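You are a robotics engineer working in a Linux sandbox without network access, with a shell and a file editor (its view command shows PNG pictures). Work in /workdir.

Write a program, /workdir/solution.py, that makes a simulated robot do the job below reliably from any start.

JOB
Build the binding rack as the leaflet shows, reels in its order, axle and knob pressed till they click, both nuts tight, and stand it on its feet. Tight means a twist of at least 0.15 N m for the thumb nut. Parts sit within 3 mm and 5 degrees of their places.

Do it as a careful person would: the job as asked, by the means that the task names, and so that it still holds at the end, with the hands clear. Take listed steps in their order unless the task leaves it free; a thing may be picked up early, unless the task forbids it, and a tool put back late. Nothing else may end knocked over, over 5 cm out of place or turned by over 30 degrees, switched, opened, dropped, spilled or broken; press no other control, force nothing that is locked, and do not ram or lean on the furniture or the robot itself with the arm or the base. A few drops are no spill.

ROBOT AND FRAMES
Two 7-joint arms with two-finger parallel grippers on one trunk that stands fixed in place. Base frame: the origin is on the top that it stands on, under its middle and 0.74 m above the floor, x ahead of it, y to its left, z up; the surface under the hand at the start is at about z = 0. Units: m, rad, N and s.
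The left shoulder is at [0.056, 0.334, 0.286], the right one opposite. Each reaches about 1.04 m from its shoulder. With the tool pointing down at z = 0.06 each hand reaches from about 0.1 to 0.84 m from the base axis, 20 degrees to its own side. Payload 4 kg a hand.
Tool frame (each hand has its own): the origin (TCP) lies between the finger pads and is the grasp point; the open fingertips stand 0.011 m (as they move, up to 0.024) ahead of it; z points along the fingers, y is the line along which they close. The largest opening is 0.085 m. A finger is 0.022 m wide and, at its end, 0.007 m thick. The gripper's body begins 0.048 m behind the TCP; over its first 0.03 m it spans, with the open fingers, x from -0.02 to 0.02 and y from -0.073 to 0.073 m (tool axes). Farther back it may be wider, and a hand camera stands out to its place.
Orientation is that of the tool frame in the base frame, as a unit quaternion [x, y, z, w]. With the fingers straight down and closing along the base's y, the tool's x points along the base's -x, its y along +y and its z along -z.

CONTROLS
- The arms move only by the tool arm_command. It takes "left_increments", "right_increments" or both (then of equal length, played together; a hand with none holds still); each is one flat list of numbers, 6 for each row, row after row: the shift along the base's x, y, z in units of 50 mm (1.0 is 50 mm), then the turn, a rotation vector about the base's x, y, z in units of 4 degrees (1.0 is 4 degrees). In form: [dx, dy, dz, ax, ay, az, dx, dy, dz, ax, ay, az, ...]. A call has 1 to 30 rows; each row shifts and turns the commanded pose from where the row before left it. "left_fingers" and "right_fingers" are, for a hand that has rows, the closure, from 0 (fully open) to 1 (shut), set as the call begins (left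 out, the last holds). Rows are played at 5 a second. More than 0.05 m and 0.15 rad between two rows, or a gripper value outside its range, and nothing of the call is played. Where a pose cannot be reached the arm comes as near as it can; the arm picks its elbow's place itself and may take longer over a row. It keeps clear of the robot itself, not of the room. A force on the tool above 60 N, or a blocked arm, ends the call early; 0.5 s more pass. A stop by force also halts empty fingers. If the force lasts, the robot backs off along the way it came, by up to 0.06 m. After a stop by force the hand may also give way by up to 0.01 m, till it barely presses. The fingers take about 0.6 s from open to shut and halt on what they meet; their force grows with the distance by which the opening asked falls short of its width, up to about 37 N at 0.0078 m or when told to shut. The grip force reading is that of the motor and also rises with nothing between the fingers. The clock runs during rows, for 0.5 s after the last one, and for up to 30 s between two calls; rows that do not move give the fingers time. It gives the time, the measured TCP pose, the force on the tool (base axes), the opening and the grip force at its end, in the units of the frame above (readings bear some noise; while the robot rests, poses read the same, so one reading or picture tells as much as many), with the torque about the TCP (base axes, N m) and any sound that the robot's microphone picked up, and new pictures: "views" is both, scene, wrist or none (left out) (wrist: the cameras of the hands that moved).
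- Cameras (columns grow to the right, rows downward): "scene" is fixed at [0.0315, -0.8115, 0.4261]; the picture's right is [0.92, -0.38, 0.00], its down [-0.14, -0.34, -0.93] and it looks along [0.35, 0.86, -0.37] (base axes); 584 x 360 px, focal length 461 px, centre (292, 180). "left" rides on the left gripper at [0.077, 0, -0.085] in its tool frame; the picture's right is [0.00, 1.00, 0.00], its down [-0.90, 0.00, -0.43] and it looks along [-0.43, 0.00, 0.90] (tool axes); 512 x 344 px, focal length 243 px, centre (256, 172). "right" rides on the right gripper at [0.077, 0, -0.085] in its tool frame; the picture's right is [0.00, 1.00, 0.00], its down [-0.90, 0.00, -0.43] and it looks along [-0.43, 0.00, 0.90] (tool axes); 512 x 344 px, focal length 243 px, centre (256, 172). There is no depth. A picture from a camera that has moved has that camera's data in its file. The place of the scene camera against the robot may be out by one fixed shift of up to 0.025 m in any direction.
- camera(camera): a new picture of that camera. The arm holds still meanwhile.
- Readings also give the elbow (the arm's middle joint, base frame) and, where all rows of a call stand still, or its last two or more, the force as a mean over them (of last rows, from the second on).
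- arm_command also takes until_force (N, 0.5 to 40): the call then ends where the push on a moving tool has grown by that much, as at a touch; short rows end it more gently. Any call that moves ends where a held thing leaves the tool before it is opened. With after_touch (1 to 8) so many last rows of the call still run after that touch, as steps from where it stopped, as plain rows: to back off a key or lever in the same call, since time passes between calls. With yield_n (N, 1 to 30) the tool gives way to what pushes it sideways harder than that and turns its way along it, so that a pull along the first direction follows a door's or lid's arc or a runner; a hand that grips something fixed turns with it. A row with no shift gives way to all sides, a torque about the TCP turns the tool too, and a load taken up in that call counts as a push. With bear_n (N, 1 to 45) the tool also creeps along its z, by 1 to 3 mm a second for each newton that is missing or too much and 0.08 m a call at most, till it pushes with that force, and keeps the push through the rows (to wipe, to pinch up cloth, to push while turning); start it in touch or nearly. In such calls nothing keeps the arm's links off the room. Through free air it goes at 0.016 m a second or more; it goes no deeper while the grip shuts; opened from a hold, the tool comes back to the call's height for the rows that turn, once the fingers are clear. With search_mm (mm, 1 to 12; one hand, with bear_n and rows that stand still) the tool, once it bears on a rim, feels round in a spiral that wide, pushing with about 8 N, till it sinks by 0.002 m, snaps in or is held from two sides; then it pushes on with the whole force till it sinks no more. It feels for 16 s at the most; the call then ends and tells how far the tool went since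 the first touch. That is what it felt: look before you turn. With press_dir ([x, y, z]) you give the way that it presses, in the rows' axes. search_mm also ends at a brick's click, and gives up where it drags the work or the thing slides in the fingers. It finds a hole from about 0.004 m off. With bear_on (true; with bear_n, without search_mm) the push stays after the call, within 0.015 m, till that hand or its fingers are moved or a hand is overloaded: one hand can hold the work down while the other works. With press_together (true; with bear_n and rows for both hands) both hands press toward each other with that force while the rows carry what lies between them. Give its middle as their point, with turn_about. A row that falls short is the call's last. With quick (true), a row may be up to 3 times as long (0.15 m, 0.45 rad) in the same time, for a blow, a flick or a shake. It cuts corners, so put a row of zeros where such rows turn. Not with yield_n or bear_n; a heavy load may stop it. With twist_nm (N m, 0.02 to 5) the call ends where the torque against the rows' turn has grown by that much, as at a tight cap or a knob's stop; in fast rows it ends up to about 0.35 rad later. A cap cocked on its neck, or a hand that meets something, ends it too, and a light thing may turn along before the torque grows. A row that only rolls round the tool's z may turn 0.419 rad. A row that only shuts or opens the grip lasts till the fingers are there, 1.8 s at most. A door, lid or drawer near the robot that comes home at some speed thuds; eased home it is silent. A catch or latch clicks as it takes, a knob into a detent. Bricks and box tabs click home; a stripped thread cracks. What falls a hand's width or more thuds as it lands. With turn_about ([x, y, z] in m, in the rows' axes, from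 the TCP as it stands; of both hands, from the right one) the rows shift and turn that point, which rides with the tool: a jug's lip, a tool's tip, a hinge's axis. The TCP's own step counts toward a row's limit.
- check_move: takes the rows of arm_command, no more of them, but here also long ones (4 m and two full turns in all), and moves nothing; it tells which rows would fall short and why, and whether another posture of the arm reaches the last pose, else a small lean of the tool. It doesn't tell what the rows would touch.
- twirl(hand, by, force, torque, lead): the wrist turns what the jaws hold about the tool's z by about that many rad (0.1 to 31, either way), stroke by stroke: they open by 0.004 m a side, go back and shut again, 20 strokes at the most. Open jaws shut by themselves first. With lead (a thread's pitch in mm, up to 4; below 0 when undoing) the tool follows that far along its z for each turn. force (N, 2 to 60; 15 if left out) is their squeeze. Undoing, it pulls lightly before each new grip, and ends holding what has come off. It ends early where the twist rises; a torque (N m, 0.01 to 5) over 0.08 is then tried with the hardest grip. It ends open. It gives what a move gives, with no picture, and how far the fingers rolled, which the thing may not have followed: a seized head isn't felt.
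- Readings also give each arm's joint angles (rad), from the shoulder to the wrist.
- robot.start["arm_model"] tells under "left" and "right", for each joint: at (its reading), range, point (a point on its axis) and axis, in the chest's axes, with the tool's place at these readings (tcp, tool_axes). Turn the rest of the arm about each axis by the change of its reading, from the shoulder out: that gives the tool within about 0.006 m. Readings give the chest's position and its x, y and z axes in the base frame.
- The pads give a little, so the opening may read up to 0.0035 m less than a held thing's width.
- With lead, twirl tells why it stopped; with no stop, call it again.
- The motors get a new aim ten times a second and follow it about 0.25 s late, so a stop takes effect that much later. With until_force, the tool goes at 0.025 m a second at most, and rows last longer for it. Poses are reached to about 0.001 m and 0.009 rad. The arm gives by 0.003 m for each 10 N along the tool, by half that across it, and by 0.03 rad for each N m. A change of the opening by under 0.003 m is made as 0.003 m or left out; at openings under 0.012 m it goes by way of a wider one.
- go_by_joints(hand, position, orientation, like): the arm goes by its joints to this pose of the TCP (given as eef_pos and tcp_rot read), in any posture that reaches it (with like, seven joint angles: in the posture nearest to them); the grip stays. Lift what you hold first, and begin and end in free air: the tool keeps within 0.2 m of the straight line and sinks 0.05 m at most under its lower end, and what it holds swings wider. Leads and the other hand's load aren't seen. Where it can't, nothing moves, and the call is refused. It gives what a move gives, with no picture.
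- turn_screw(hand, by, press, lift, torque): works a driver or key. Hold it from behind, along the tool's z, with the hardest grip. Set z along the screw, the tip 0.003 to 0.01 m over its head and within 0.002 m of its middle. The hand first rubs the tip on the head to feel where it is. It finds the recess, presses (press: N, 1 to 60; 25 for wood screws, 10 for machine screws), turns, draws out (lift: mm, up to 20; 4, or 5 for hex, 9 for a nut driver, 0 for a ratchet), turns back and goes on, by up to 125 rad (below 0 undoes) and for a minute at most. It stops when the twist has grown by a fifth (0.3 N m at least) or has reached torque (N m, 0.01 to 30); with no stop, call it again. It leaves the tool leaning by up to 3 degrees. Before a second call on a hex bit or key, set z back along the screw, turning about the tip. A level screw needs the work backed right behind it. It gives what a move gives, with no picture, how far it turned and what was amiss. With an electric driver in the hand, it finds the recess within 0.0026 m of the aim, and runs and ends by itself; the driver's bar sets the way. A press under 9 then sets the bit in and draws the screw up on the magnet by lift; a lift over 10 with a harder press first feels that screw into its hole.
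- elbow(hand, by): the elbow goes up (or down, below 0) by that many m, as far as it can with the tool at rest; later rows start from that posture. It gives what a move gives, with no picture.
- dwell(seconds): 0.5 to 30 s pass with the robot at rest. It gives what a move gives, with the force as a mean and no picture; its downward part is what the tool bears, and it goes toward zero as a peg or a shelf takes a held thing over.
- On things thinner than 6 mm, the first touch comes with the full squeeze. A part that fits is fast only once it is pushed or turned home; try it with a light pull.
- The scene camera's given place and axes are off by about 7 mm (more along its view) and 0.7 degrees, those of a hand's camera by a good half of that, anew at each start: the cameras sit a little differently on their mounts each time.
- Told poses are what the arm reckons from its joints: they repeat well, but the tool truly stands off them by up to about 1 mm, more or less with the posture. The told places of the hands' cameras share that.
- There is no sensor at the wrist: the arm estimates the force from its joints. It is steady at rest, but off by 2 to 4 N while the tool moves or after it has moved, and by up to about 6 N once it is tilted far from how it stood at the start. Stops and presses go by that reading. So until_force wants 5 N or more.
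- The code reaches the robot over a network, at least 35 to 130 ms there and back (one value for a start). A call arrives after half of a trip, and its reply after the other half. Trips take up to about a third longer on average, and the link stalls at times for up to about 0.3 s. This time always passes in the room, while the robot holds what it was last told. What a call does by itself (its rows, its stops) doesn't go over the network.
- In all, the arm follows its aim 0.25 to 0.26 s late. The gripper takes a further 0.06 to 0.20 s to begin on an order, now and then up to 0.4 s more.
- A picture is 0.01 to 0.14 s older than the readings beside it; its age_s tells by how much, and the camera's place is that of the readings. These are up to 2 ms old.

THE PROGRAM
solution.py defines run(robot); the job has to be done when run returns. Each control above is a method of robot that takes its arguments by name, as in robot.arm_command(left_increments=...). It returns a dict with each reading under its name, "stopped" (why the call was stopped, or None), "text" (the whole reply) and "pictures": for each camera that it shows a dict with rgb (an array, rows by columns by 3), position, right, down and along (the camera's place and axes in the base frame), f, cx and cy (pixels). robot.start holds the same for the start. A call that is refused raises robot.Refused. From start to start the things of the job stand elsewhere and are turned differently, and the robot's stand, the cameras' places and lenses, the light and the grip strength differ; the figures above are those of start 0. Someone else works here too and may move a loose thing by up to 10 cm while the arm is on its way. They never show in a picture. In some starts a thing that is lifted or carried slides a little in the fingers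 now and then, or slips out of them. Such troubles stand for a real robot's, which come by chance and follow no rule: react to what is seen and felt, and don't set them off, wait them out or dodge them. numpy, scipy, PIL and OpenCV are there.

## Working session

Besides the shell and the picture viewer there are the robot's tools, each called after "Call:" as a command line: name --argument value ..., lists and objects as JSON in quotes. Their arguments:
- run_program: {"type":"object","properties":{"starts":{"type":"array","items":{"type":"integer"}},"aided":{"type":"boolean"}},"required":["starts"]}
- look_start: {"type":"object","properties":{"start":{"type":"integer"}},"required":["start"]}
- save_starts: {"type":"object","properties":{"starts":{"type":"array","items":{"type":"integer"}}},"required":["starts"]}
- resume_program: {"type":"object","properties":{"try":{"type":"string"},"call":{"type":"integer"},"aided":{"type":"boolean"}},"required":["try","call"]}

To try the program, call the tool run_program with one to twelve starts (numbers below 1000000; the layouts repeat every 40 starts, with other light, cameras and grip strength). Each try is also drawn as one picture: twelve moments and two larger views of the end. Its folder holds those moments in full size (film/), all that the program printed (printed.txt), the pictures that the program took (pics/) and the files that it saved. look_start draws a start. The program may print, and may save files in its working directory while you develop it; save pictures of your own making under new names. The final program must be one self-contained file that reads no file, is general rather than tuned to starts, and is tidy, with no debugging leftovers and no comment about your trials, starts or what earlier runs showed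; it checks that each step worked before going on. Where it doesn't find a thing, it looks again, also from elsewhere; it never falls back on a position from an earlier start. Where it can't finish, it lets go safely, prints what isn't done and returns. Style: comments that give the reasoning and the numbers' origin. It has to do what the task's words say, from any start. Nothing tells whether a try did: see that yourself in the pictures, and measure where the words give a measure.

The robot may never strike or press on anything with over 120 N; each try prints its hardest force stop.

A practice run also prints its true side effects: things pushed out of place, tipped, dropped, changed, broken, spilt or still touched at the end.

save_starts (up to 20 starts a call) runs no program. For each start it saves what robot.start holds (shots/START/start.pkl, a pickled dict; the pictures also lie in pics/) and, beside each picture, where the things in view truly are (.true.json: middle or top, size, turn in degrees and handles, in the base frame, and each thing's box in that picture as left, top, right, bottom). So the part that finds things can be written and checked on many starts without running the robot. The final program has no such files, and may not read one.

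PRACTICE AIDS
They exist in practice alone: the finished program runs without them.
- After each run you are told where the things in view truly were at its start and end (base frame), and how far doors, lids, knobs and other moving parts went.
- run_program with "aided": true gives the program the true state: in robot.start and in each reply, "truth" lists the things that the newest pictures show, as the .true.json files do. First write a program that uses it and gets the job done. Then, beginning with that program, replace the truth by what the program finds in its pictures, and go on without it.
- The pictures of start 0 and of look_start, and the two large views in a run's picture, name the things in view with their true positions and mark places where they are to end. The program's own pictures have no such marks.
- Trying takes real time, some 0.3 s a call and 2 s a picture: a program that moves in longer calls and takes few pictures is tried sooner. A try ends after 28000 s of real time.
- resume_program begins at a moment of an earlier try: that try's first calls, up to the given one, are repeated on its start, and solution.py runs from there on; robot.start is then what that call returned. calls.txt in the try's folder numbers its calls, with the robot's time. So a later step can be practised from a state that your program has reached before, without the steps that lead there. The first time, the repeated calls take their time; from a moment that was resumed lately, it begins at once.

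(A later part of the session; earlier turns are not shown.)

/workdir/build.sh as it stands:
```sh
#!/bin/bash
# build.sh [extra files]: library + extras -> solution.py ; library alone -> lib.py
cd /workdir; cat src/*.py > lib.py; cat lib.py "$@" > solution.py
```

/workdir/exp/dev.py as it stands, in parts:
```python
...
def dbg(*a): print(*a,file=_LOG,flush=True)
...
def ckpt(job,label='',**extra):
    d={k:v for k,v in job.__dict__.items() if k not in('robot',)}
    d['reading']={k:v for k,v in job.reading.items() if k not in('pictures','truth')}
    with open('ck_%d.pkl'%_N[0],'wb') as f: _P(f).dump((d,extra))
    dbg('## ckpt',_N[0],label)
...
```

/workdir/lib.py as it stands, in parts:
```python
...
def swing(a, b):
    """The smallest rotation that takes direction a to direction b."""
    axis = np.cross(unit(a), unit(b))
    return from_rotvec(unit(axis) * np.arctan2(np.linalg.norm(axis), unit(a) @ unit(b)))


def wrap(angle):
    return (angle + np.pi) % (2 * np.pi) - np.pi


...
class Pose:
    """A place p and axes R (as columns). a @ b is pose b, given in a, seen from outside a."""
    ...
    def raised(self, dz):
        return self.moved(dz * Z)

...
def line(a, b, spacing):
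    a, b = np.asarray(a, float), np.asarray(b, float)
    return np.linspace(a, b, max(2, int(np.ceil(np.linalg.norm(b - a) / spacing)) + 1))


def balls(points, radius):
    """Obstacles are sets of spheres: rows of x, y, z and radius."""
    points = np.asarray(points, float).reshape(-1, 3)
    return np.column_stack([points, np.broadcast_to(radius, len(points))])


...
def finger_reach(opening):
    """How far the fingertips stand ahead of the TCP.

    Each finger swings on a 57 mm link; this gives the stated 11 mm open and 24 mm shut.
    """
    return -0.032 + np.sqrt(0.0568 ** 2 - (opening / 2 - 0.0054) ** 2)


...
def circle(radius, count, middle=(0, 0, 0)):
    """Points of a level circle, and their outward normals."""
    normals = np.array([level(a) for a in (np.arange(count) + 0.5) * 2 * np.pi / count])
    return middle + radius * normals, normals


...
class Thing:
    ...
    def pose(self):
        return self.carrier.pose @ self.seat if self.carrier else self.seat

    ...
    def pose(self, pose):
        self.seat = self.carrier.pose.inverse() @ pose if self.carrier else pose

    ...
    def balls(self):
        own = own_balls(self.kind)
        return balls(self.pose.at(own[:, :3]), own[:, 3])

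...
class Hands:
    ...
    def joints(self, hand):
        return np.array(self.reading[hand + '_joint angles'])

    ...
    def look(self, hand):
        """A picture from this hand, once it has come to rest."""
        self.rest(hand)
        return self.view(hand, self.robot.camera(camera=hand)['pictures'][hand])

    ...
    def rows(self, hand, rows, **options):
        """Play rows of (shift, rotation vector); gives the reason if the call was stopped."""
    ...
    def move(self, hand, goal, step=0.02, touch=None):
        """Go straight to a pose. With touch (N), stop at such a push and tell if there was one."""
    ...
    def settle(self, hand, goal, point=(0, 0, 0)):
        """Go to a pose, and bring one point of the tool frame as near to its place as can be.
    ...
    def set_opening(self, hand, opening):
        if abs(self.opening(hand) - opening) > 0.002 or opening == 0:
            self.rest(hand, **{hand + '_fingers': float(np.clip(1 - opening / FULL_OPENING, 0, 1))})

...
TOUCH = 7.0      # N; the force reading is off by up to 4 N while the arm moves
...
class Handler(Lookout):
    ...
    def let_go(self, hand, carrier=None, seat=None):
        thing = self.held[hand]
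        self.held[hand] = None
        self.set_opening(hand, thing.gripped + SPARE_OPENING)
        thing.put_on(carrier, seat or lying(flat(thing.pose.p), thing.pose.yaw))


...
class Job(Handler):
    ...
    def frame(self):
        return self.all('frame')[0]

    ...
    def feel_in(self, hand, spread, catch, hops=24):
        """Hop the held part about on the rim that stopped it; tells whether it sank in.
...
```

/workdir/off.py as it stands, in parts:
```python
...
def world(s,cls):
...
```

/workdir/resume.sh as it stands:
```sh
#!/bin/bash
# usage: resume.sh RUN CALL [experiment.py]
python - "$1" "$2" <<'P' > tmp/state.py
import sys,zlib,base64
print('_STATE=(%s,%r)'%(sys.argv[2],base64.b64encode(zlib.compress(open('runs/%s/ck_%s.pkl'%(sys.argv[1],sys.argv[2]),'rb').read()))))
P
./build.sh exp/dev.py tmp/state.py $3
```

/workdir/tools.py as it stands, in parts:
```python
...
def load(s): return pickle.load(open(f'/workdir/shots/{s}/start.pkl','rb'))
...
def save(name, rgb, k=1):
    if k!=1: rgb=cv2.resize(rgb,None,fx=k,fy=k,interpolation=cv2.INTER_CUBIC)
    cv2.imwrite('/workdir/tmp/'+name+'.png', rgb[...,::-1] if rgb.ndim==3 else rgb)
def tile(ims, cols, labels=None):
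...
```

View /workdir/tmp/a.png

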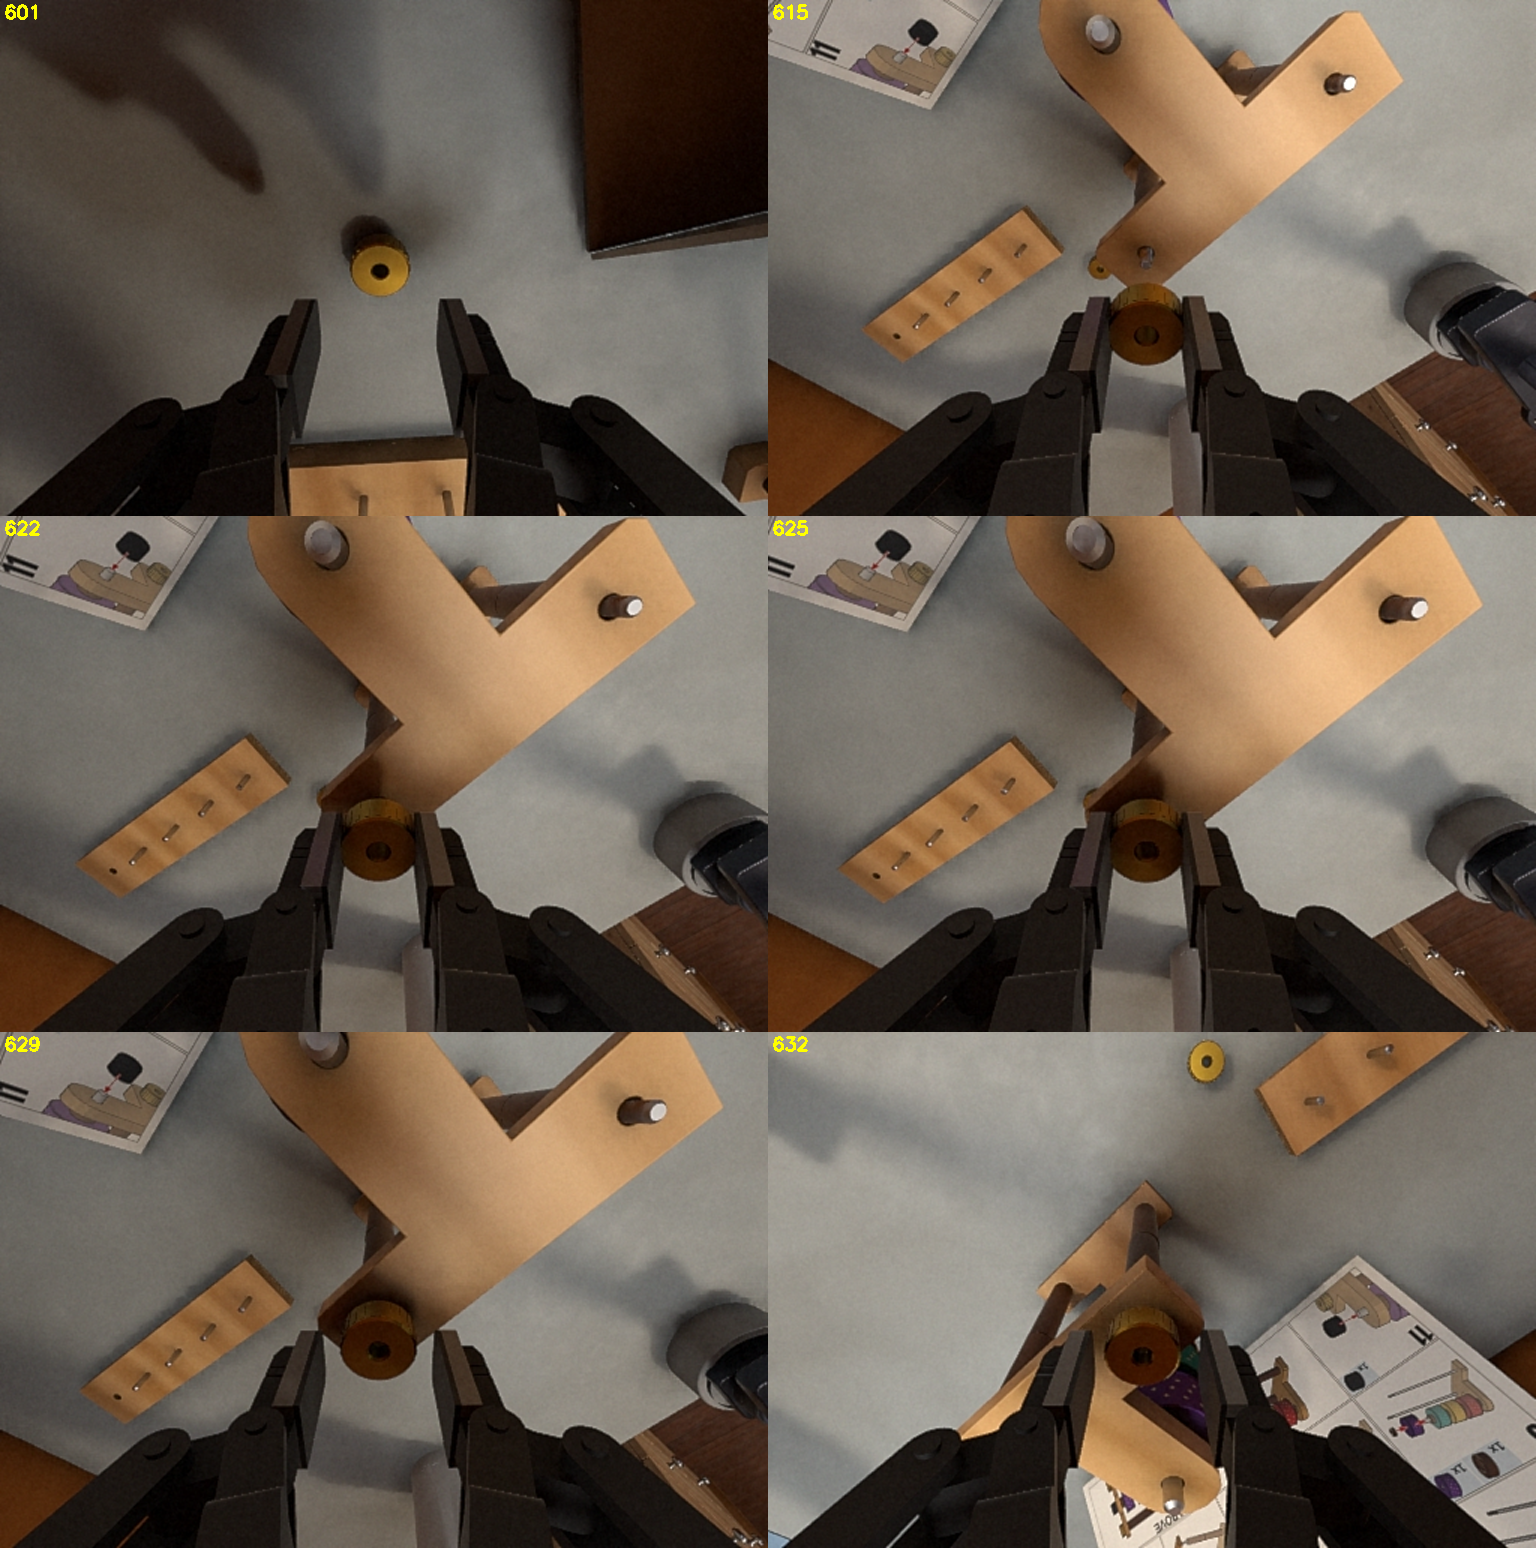

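```bash
cd /workdir && for s in 0 2 3 4; do echo S$s; grep "measure_hold" runs/017_start$s/dev.txt | sed 's/    measure_hold //; s/True .* moved/moved/' | cut -c1-130; done; grep -B8 -A3 "left the tool" runs/017_start3/dev.txt | cut -c1-250;  tail -22 runs/017_start4/dev.txt | head -12 | cut -c1-250
```

```text
S0
v43 axle moved [ 0.6  1.3 -0.1] turn [ 0.8 -0.4 -0. ] est-true [-0.5 -0.9 -0. ] tilt 0
v80 spacer moved [0.1 0.4 0.4] turn [-0.7  0.4  0. ] est-true [0.  0.4 0.1] tilt 0
v116 red reel moved [ 2.5 -0.7  0.5] turn [-0.1 -0.5 -0. ] est-true [ 2.4 -1.1  0.3] tilt 0
v154 spacer moved [ 1.6 -0.5  0.4] turn [ 0.1  0.5 -0. ] est-true [ 2.3 -0.2  0.2] tilt 0
v189 yellow reel moved [ 1.1 -0.7  0.6] turn [-0.1 -0.3 -0. ] est-true [ 2.2 -0.8  0.5] tilt 0
v221 spacer moved [ 1.6 -0.3  1.4] turn [0.6 2.3 0. ] est-true [1.1 0.1 0.5] tilt 3
v255 teal reel moved [ 2.  -0.6  0.1] turn [-0.1 -0.6 -0. ] est-true [ 3.  -1.  -0.1] tilt 0
v286 spacer moved [0.6 0.3 0.3] turn [-0.4  0.7 -0. ] est-true [1.3 0.  0.5] tilt 0
v319 purple reel moved [ 1.9 -0.8  0.4] turn [-0.1 -0.4 -0. ] est-true [ 2.6 -0.1  0.3] tilt 0
v355 spacer moved [ 0.1  0.1 -0.4] turn [-0.1 -0.1  0. ] est-true [ 0.4  0.4 -0.5] tilt 0
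v387 sleeve moved [-0.  -0.1 -0.1] turn [-0.2  0.4  0. ] est-true [-0.4  0.2 -0.5] tilt 0
S2
v42 axle moved [-0.5  0.9  0.3] turn [ 0.5  0.2 -0. ] est-true [-0.8 -0.5  0.9] tilt 0
v83 spacer moved [-0.2  0.4 -0.1] turn [-0.5 -0.3  0. ] est-true [-1.6  2.1  0. ] tilt 1
v121 red reel moved [-2.   2.5 -0.2] turn [-0.2 -0.1  0. ] est-true [-1.   2.8  0.8] tilt 0
v157 spacer moved [0.2 0.6 0. ] turn [-1.  -0.7 -0. ] est-true [-0.2  1.6  0.4] tilt 0
v188 yellow reel moved [-0.2  1.6  0.1] turn [ 0.3  0.  -0. ] est-true [-0.9  2.9  0.6] tilt 0
v221 spacer moved [-0.1  0.2  0. ] turn [-1.1 -0.3 -0. ] est-true [0.3 0.2 0.1] tilt 0
v251 teal reel moved [-1.8  1.5 -0.2] turn [0.2 0.2 0. ] est-true [-1.9  1.8  0.6] tilt 0
v285 spacer moved [-0.2  1.   0. ] turn [-0.8 -0.5 -0. ] est-true [-0.2  0.8  0.3] tilt 0
v333 purple reel moved [-0.8  2.1  0.1] turn [ 0. -0. -0.] est-true [-1.6  2.5  0.4] tilt 0
v371 spacer moved [-0.3  0.  -0.4] turn [ 0.1 -0.2  0. ] est-true [-0.7 -0.5 -1. ] tilt 0
v401 sleeve moved [ 0.3 -0.5  0. ] turn [-0.5  0.1  0. ] est-true [-0.1 -0.1  0.2] tilt 0
v470 sleeve moved [ 0.4  0.9 -0.4] turn [ 1.1 -1.   0. ] est-true [-0.1  1.2 -0.9] tilt 0
v501 sleeve moved [-0.1  0.4 -0.3] turn [ 0.4 -0.2  0. ] est-true [ 0.5  0.6 -0.4] tilt 0
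v547 sleeve moved [ 0.2  1.1 -0.5] turn [ 1.  -0.7  0. ] est-true [ 0.2  1.5 -0.9] tilt 1
S3
v43 axle moved [-0.2  0.7 -0.1] turn [0.4 0.1 0. ] est-true [ 0.1 -0.1  0.1] tilt 0
v80 spacer moved [-0.7 -0.3  0.3] turn [ 0.2 -0.5 -0. ] est-true [-1.  -0.6  0.3] tilt 0
v114 red reel moved [-1.1 -0.1  0.4] turn [-0.   0.1 -0. ] est-true [-1.  -0.2  0.7] tilt 0
v176 spacer moved [-0.1 -1.1 -0.1] turn [ 0.3 -0.1  0. ] est-true [-0.5 -0.9  0.4] tilt 0
S4
v43 axle moved [0.1 0.8 0.1] turn [ 0.6 -0.   0. ] est-true [ 0.4 -0.7  0.4] tilt 0
v86 spacer moved [ 0.   0.2 -0.1] turn [ 0.6 -0.1  0. ] est-true [ 0.6 -0.8  0.3] tilt 0
    measure v198 yellow reel True 50/0.88 50/0.82 50/0.82 moved [-0.5 -0.2 -0. ] turn [-0.  0. -0.] est-true [-0.1 -1.2  0. ] tilt 0
  199 t286 arm_c l 4  [ 0.346  -0.228   0.0391] F [ 0.4  1.4 -0.6] w 0.07  
  200 t288 arm_c l 5 {'until_force': 10.0} [ 0.3449 -0.2288  0.0279] F [-1.3  1.1 -1.2] w 0.07  
  201 t289 arm_c l 3  [ 0.3467 -0.2282  0.0282] F [-1.2  1.8 -0.4] w 0.07  
  203 t291 arm_c l 2  [ 0.3463 -0.2281  0.0277] F [-0.6  1.4  0.5] w 0.07  
  205 t293 arm_c l 2  [ 0.3462 -0.228   0.0277] F [-1.2  2.3  1.1] w 0.07  
  207 t295 arm_c l 1 {'left_fingers': 1.0} [ 0.3461 -0.228   0.0277] F [-0.8  2.6  1.3] w 0.0547  
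  208 t296 arm_c l 6  [ 0.3457 -0.2289  0.0721] F [-0.1 -0.1 -0.8] w 0.0547  
  209 t298 arm_c l 7  [ 0.3644 -0.2093  0.145 ] F [-0.1  1.  -1.1] w 0.0  ['stopped in row 5 (left hand): the held thing left the tool; the commanded pose is now the measured one']
Traceback (most recent call last):
  File "solution.py", line 1465, in take
    self.move(hand, start)
## ckpt 82 lower
  83 t138 go_by l   [0.2566 0.0898 0.28  ] F [2.5 1.3 0.6] w 0.022 dq 0.01 
  84 t142 go_by l   [0.3936 0.2534 0.2805] F [ 0.1  0.4 -2.3] w 0.022 dq 0.01 
    measure_hold v86 spacer True 17/0.76 17/0.76 17/0.76 moved [ 0.   0.2 -0.1] turn [ 0.6 -0.1  0. ] est-true [ 0.6 -0.8  0.3] tilt 0
    measure v86 frame True 91/1.00 91/1.00 91/1.00 moved [ 0.4  0.7 -0. ] turn [-0.  -0.   0.2] est-true [0.6 1.1 0. ] tilt 0 dyaw 0.1
  87 t144 arm_c l 6  [0.3808 0.182  0.2539] F [-1.7 -0.4 -0.8] w 0.022  
  88 t146 arm_c l 3  [0.3823 0.1821 0.2486] F [ 0.4  0.4 -0.2] w 0.022  
  90 t147 arm_c l 2  [0.3812 0.1821 0.2488] F [ 0.3  1.1 -0.1] w 0.022  
  94 t154 arm_c l 30 {'until_force': 7.0} [0.3807 0.1815 0.1385] F [ 1.5  1.8 -1.2] w 0.0096  ["stopped in row 25 (left hand): the force on the tool changed by as much as was asked; the commanded pose now lies on the row's line, as far along as t"]
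Traceback (most recent call last):
  File "solution.py", line 1543, in lower
```

```bash
cd /workdir && cat > exp/x.py <<'E'
def tr(job,hand,*names):
    job.look(hand)
    dbg('TRUE',[(t['name'][-5:],t['centre'],t['yaw'],t['tilt']) for t in job.robot._truth if any(n in t['name'] for n in names) and t['centre'][2]>0.05])
def roll(job,hand,angle,step=0.4,**k):
    n=int(np.ceil(abs(angle)/step)); z=job.pose(hand).R[:,2]
    st=job.rows(hand,[[0,0,0,*(z*angle/n)]]*n+[[0]*6]*2,**k)
    dbg('  roll',angle,job.joints(hand),'T',job.reading[hand+'_torque'],st)
    return st
def experiment(job,extra):
    hand=extra['hand']; nut=job.held[hand]; seat=extra['seat']
    dbg(job.feel_in(hand,(0.0013,0.0013,0),0.0008))
    job.move(hand,job.pose(hand).raised(-0.012),step=0.004,touch=TOUCH)
    tr(job,hand,'nut','frame')
    job.let_go(hand,job.frame,seat.raised(0.007))
    tr(job,hand,'nut','frame')
    p=job.pose(hand).p.copy()
    q7=job.joints(hand)[6]; roll(job,hand,0.4); s=np.sign(job.joints(hand)[6]-q7); dbg('sign',s)
    roll(job,hand,-(job.joints(hand)[6]*s+2.2))
    R=swing(job.pose(hand).R[:,2],-Z)@job.pose(hand).R
    z=0.209+0.003+finger_reach(0.026)
    for k in range(13):
        job.settle(hand,Pose([*p[:2],max(z,0.2265)],R))
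        job.set_opening(hand,0)
        job.rows(hand,[[0,0,-0.0015,0,0,0]])
        st=roll(job,hand,4.5,twist_nm=0.25)
        tr(job,hand,'nut','frame')
        ckpt(job,'stroke',hand=hand)
        if st: break
        job.set_opening(hand,0.04)
        roll(job,hand,-4.5)
        z-=4.5/2/np.pi*0.001
        tr(job,hand,'nut','frame')
    dbg(job.reading[hand+'_torque'])
    job.set_opening(hand,0.04)
    tr(job,hand,'nut','frame'); dbg(job.reading[hand+'_torque'])
E
./resume.sh 019_start2 623 exp/x.py
```

```text
(no output)
```

Call:
resume_program --try "019_start2" --call 623 --aided true

```text
start 2: the program ran to its end; ended at 1053 s after 158 calls; force stops 0; side effects: none; picture: runs/021_start2/film.png
truly, at the start (base frame, m): rack frame middle [0.39, 0.083, 0.107], turned -87.0 degrees; spacer ring middle [0.471, -0.274, 0.005], turned 38.0 degrees; binding reel middle [0.221, -0.153, 0.015], turned 92.0 degrees; spacer ring middle [0.345, -0.116, 0.005], turned 119.0 degrees; binding reel middle [0.214, -0.072, 0.015], turned -110.0 degrees; spacer ring middle [0.484, 0.149, 0.005], turned 7.0 degrees; binding reel middle [0.306, -0.248, 0.015], turned -67.0 degrees; spacer ring middle [0.127, -0.198, 0.005], turned -21.0 degrees; binding reel middle [0.388, -0.256, 0.015], turned 0.0 degrees; spacer ring middle [0.447, -0.173, 0.005], turned 167.0 degrees; rail sleeve middle [0.419, 0.429, 0.06], turned -100.0 degrees; rail sleeve middle [0.41, 0.38, 0.06], turned -100.0 degrees; rail sleeve middle [0.401, 0.33, 0.06], turned -100.0 degrees; rail sleeve middle [0.392, 0.281, 0.06], turned -100.0 degrees; end cheek middle [0.181, 0.111, 0.007], turned -86.0 degrees; reel axle middle [0.429, 0.481, 0.11], turned -100.0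 degrees
truly, at the end (base frame, m): rack frame middle [0.419, 0.145, 0.107], turned -28.0 degrees; binding reel middle [0.435, 0.174, 0.042], turned -11.0 degrees; binding reel middle [0.435, 0.174, 0.082], turned -90.0 degrees; binding reel middle [0.435, 0.174, 0.122], turned -63.0 degrees; binding reel middle [0.435, 0.174, 0.161], turned 65.0 degrees; rail sleeve middle [0.446, 0.084, 0.145], turned -93.0 degrees; rail sleeve middle [0.355, 0.134, 0.145], turned -77.0 degrees; rail sleeve middle [0.446, 0.084, 0.058], turned -141.0 degrees; rail sleeve middle [0.355, 0.134, 0.058], turned 69.0 degrees; end cheek middle [0.419, 0.145, 0.195], turned -29.0 degrees; reel axle middle [0.435, 0.174, 0.108], turned -88.0 degrees; thumb nut middle [0.354, 0.133, 0.209], turned 75.0 degrees; thumb nut middle [0.417, 0.257, 0.007], turned 164.0 degrees; axle knob middle [0.456, -0.029, 0.01], turned 110.0 degrees; rack leaflet middle [0.628, 0.027, 0.133], turned -90.0 degrees; rail holder middle [0.446, 0.384, 0.02], turned -84.0 degrees
```

```bash
cd /workdir; cat runs/021_start2/dev.txt | grep -v "arm_c l [1-3] \|ckpt" | cut -c1-200 | head -120
```

```text
  624 t837 r22 arm_c l 6  [0.3544 0.1328 0.2391] F [0.8 1.3 0.7] w 0.0239  
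HOP [-1.3 -0.2  0. ] [-1.1  0.3 -2.2]
True
  625 t838 r41 arm_c l 6 {'until_force': 7.0} [0.3541 0.133  0.2356] F [ 1.2 -0.2  1.3] w 0.0239  ["stopped in row 4 (left hand): the force on the tool changed by as much as was asked; the commanded p
TRUE [('frame', [0.395, 0.081, 0.107], -90.0, 0), ('b nut', [0.354, 0.133, 0.215], 22.0, 0)]
TRUE [('frame', [0.395, 0.081, 0.107], -90.0, 0), ('b nut', [0.354, 0.133, 0.215], 22.0, 0)]
  roll 0.4 [ 0.33   0.209 -0.312  1.88   0.079  1.066  0.518] T [0.0, 0.05, 0.23] None
sign 1.0
  632 t846 r69 arm_c l 9  [0.354  0.1323 0.2354] F [ 1.   0.2 -0.6] w 0.0393  
  roll -2.718 [ 1.635  0.665  1.681  1.918 -0.675  1.368 -1.292] T [0.07, 0.06, 0.3] None
  637 t854 r164 arm_c l 14 {'twist_nm': 0.25} [0.3538 0.1334 0.2355] F [0.1 1.5 1.3] w 0.0239  
  roll 4.5 [-0.361  0.808 -1.679  1.871  0.813  1.433  1.468] T [-0.14, 0.08, 0.12] None
TRUE [('frame', [0.395, 0.08, 0.107], -91.0, 0), ('b nut', [0.354, 0.133, 0.214], 123.0, 0)]
  641 t860 r187 arm_c l 14  [0.3548 0.1331 0.2348] F [ 1.1  0.1 -0.4] w 0.04  
  roll -4.5 [ 1.639  0.658  1.684  1.93  -0.681  1.353 -1.285] T [0.04, 0.08, 0.19] None
TRUE [('frame', [0.395, 0.08, 0.107], -91.0, 0), ('b nut', [0.354, 0.133, 0.214], 123.0, 0)]
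  648 t870 r298 arm_c l 14 {'twist_nm': 0.25} [0.3533 0.1336 0.2347] F [-1.2  2.1  1.1] w 0.0255  
  roll 4.5 [-0.36   0.815 -1.688  1.876  0.822  1.438  1.459] T [-0.1, -0.22, 0.12] None
TRUE [('frame', [0.393, 0.08, 0.107], -92.0, 0), ('b nut', [0.354, 0.133, 0.213], -136.0, 0)]
  652 t876 r320 arm_c l 14  [0.3538 0.1331 0.234 ] F [ 0.2  0.1 -0.6] w 0.0403  
  roll -4.5 [ 1.649  0.648  1.674  1.932 -0.667  1.337 -1.299] T [0.07, 0.09, 0.21] None
TRUE [('frame', [0.393, 0.08, 0.107], -92.0, 0), ('b nut', [0.354, 0.133, 0.213], -136.0, 0)]
  664 t891 r449 arm_c l 14 {'twist_nm': 0.25} [0.355  0.1336 0.2341] F [-0.7 -1.1  1. ] w 0.026  
  roll 4.5 [-0.349  0.841 -1.702  1.868  0.838  1.464  1.442] T [0.36, 0.0, 0.34] None
TRUE [('frame', [0.394, 0.08, 0.107], -92.0, 0), ('b nut', [0.355, 0.133, 0.213], -34.0, 0)]
  668 t898 r471 arm_c l 14  [0.3541 0.1328 0.2341] F [ 1.2 -0.2  0. ] w 0.04  
  roll -4.5 [ 1.641  0.648  1.667  1.927 -0.667  1.344 -1.302] T [0.23, 0.22, 0.1] None
TRUE [('frame', [0.394, 0.08, 0.107], -92.0, 0), ('b nut', [0.355, 0.133, 0.213], -34.0, 0)]
  675 t907 r570 arm_c l 14 {'twist_nm': 0.25} [0.3544 0.1337 0.2329] F [0.7 2.9 0.9] w 0.0239  
  roll 4.5 [-0.351  0.84  -1.696  1.869  0.833  1.459  1.447] T [-0.16, 0.11, 0.27] None
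TRUE [('frame', [0.392, 0.079, 0.107], -93.0, 0), ('b nut', [0.354, 0.133, 0.212], 78.0, 0)]
  679 t913 r594 arm_c l 14  [0.3542 0.1332 0.2321] F [ 0.2  0.4 -0.2] w 0.04  
  roll -4.5 [ 1.63   0.667  1.681  1.93  -0.688  1.36  -1.281] T [0.05, -0.02, 0.24] None
TRUE [('frame', [0.393, 0.079, 0.107], -93.0, 0), ('b nut', [0.354, 0.133, 0.212], 78.0, 0)]
  686 t922 r680 arm_c l 14 {'twist_nm': 0.25} [0.3552 0.1335 0.2325] F [1.  2.1 0.4] w 0.0255  
  roll 4.5 [-0.349  0.841 -1.696  1.869  0.838  1.461  1.449] T [0.05, 0.02, 0.21] None
TRUE [('frame', [0.392, 0.079, 0.107], -94.0, 0), ('b nut', [0.355, 0.133, 0.211], 179.0, 0)]
  690 t928 r701 arm_c l 14  [0.3549 0.1322 0.2319] F [ 0.4 -1.7 -1.3] w 0.0403  
  roll -4.5 [ 1.635  0.663  1.676  1.929 -0.682  1.351 -1.288] T [0.47, -0.1, 0.2] None
TRUE [('frame', [0.392, 0.078, 0.107], -94.0, 0), ('b nut', [0.355, 0.133, 0.211], 179.0, 0)]
  699 t939 r792 arm_c l 14 {'twist_nm': 0.25} [0.3543 0.1334 0.2317] F [0.  1.4 0.3] w 0.026  
  roll 4.5 [-0.354  0.834 -1.693  1.876  0.833  1.447  1.454] T [-0.08, 0.25, 0.14] None
TRUE [('frame', [0.39, 0.077, 0.107], -96.0, 0), ('b nut', [0.354, 0.133, 0.211], -79.0, 0)]
  703 t946 r813 arm_c l 14  [0.3543 0.1331 0.2309] F [ 0.4 -0.6 -0.3] w 0.04  
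  roll -4.5 [ 1.634  0.667  1.681  1.936 -0.689  1.351 -1.271] T [0.1, 0.03, 0.16] None
TRUE [('frame', [0.39, 0.077, 0.107], -96.0, 0), ('b nut', [0.354, 0.133, 0.211], -79.0, 0)]
  710 t954 r890 arm_c l 14 {'twist_nm': 0.25} [0.3549 0.1337 0.2311] F [1.2 1.6 1.4] w 0.0239  
  roll 4.5 [-0.342  0.848 -1.696  1.869  0.843  1.468  1.433] T [0.12, 0.18, 0.19] None
TRUE [('frame', [0.388, 0.077, 0.108], -97.0, 0), ('b nut', [0.354, 0.133, 0.21], 33.0, 0)]
  714 t961 r915 arm_c l 14  [0.3543 0.1327 0.2306] F [0.9 0.4 0. ] w 0.04  
  roll -4.5 [ 1.634  0.675  1.681  1.932 -0.688  1.356 -1.278] T [0.08, 0.14, 0.3] None
TRUE [('frame', [0.388, 0.077, 0.107], -97.0, 0), ('b nut', [0.354, 0.134, 0.21], 33.0, 0)]
  721 t970 r992 arm_c l 14 {'twist_nm': 0.25} [0.3537 0.133  0.2305] F [1.2 1.6 1.3] w 0.0252  
  roll 4.5 [-0.337  0.862 -1.705  1.868  0.846  1.478  1.426] T [-0.06, 0.09, 0.1] None
TRUE [('frame', [0.386, 0.076, 0.107], -98.0, 0), ('b nut', [0.353, 0.133, 0.209], 133.0, 0)]
  725 t976 r1012 arm_c l 14  [0.3541 0.1331 0.2298] F [ 1.3 -0.4 -2.4] w 0.0403  
  roll -4.5 [ 1.632  0.674  1.677  1.932 -0.688  1.354 -1.279] T [0.14, 0.18, 0.28] None
TRUE [('frame', [0.386, 0.076, 0.107], -98.0, 0), ('b nut', [0.353, 0.133, 0.209], 133.0, 0)]
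  732 t985 r1097 arm_c l 14 {'twist_nm': 0.25} [0.3539 0.1331 0.2304] F [0.  2.1 2.5] w 0.026  
  roll 4.5 [-0.342  0.855 -1.709  1.878  0.853  1.468  1.428] T [-0.26, 0.05, 0.11] None
TRUE [('frame', [0.293, 0.159, 0.107], 118.0, 0), ('b nut', [0.354, 0.133, 0.209], -125.0, 0)]
  736 t991 r1112 arm_c l 14  [0.354  0.1331 0.229 ] F [ 0.6 -1.2 -0.4] w 0.04  
  roll -4.5 [ 1.637  0.654  1.665  1.941 -0.679  1.332 -1.29 ] T [0.25, 0.11, 0.21] None
TRUE [('frame', [0.293, 0.159, 0.107], 118.0, 0), ('b nut', [0.354, 0.133, 0.209], -125.0, 0)]
  743 t1002 r1214 arm_c l 14 {'twist_nm': 0.25} [0.3547 0.1329 0.2291] F [3.5 2.3 1.8] w 0.0239  
  roll 4.5 [-0.339  0.864 -1.719  1.887  0.871  1.473  1.405] T [-0.21, 0.25, 0.3] None
TRUE [('frame', [0.367, 0.068, 0.107], -118.0, 0), ('b nut', [0.355, 0.133, 0.209], -13.0, 0)]
  747 t1008 r1229 arm_c l 14  [0.3546 0.133  0.2281] F [ 1.3 -0.5 -1.1] w 0.04  
  roll -4.5 [ 1.658  0.623  1.642  1.951 -0.651  1.285 -1.328] T [0.18, 0.13, 0.18] None
TRUE [('frame', [0.367, 0.068, 0.107], -118.0, 0), ('b nut', [0.355, 0.133, 0.209], -13.0, 0)]
  754 t1018 r1336 arm_c l 14 {'twist_nm': 0.25} [0.3534 0.1329 0.2296] F [1.  2.3 3.3] w 0.0255  
  roll 4.5 [-0.361  0.742 -1.597  1.881  0.766  1.358  1.529] T [-0.11, 0.18, 0.3] None
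TRUE [('frame', [0.414, 0.16, 0.107], -14.0, 0), ('b nut', [0.354, 0.133, 0.209], 89.0, 0)]
  758 t1025 r1355 arm_c l 14  [0.3534 0.1331 0.2278] F [ 0.3 -0.1 -0.5] w 0.0403  
  roll -4.5 [ 1.627  0.77   1.773  1.944 -0.763  1.431 -1.187] T [0.08, 0.02, 0.21] None
TRUE [('frame', [0.414, 0.16, 0.107], -14.0, 0), ('b nut', [0.354, 0.133, 0.209], 89.0, 0)]
  765 t1034 r1448 arm_c l 14 {'twist_nm': 0.25} [0.3548 0.1328 0.2276] F [2.6 0.9 2.3] w 0.0239  
  roll 4.5 [-0.346  0.77  -1.613  1.878  0.792  1.386  1.51 ] T [0.24, 0.03, 0.03] None
TRUE [('frame', [0.3, 0.169, 0.108], 109.0, 0), ('b nut', [0.355, 0.133, 0.209], -148.0, 0)]
  769 t1040 r1461 arm_c l 14  [0.3538 0.1325 0.227 ] F [-0.4 -0.2  0.1] w 0.04  
  roll -4.5 [ 1.621  0.763  1.754  1.937 -0.754  1.424 -1.194] T [0.03, -0.09, 0.11] None
TRUE [('frame', [0.298, 0.168, 0.107], 109.0, 0), ('b nut', [0.354, 0.133, 0.209], -148.0, 0)]
  776 t1050 r1531 arm_c l 14 {'twist_nm': 0.25} [0.3545 0.1329 0.2273] F [1.2 0.  0.1] w 0.0252  ['stopped in row 7 (left hand): the torque grew by the amount asked; the commanded pose is now the meas
  roll 4.5 [0.606 0.202 0.021 1.906 0.    1.035 0.211] T [0.1, 0.09, 0.05] stopped in row 7 (left hand): the torque grew by the amount asked; the commanded pose is now the measured one
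TRUE [('frame', [0.419, 0.145, 0.107], -28.0, 0), ('b nut', [0.354, 0.133, 0.209], 75.0, 0)]
[0.12, 0.1, 0.06]
TRUE [('frame', [0.419, 0.145, 0.107], -28.0, 0), ('b nut', [0.354, 0.133, 0.209], 75.0, 0)]
[0.11, 0.07, 0.1]
real 1546 s, cpu 2 s
```

```bash
cd /workdir && grep ckpt runs/017_start14/dev.txt | tail -3; grep ckpt runs/017_start1/dev.txt | tail -3; cat > tmp/w.py <<'E'
from off import *
W=pickle.load(open('tmp/worlds.pkl','rb'))
ims=[]
for s in sorted(W):
    J=world(s,Job); im=np.full((420,560,3),235,np.uint8)
    P=lambda p:(int(280-(p[1]-0.05)*420),int(360-p[0]*420))
    for b in J.fixtures[J.fixtures[:,2]<0.3]: cv2.circle(im,P(b),int(b[3]*420),(90,90,90),-1)
    col=dict(leaflet=(200,200,200),holder=(170,120,60),frame=(220,130,30),cheek=(230,190,120),reel=(60,60,220),spacer=(90,40,20),nut=(220,200,0),knob=(0,0,0),axle=(255,0,0),sleeve=(80,30,30))
    for t in J.things:
        for b in t.balls(): cv2.circle(im,P(b),max(1,int(b[3]*420)),col[t.kind],-1)
    cv2.line(im,P((J.corner[0],1)),P((J.corner[0],-1)),(255,0,0)); cv2.line(im,P((1,J.corner[1])),P((-1,J.corner[1])),(255,0,0))
    ims.append(im); print(s,J.frame.pose.p[:2],'stem %.0f'%np.degrees(wrap(J.frame.pose.yaw+np.pi/2)),J.corner)
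save('a',tile(ims,4,sorted(W)),0.85)
E
./py tmp/w.py
```

```text
## ckpt 39 lower
## ckpt 64 install
    ckpt(self,name,a=a); return f(self,*a,**k)
## ckpt 331 install
## ckpt 345 lower
## ckpt 361 install
0 [0.259  0.0652] stem -178 [0.745 0.64 ]
1 [0.3429 0.0966] stem -83 [0.645 0.745]
2 [0.4221 0.0853] stem 3 [0.745 0.65 ]
3 [0.3431 0.1869] stem 82 [0.745 0.695]
4 [0.3795 0.172 ] stem 80 [0.75 0.69]
6 [0.1931 0.3642] stem 93 [0.695 0.695]
7 [0.2903 0.0526] stem 0 [0.65  0.635]
9 [0.4557 0.1015] stem -1 [0.74  0.645]
10 [ 0.1683 -0.1276] stem -147 [0.695 0.495]
12 [0.4255 0.1776] stem 1 [0.745 0.745]
13 [ 0.378  -0.1287] stem -13 [0.695 0.495]
14 [0.3779 0.2639] stem 85 [0.75 0.75]
17 [ 0.3879 -0.1104] stem 68 [0.745 0.445]
22 [0.2688 0.2926] stem 54 [0.695 0.605]
```

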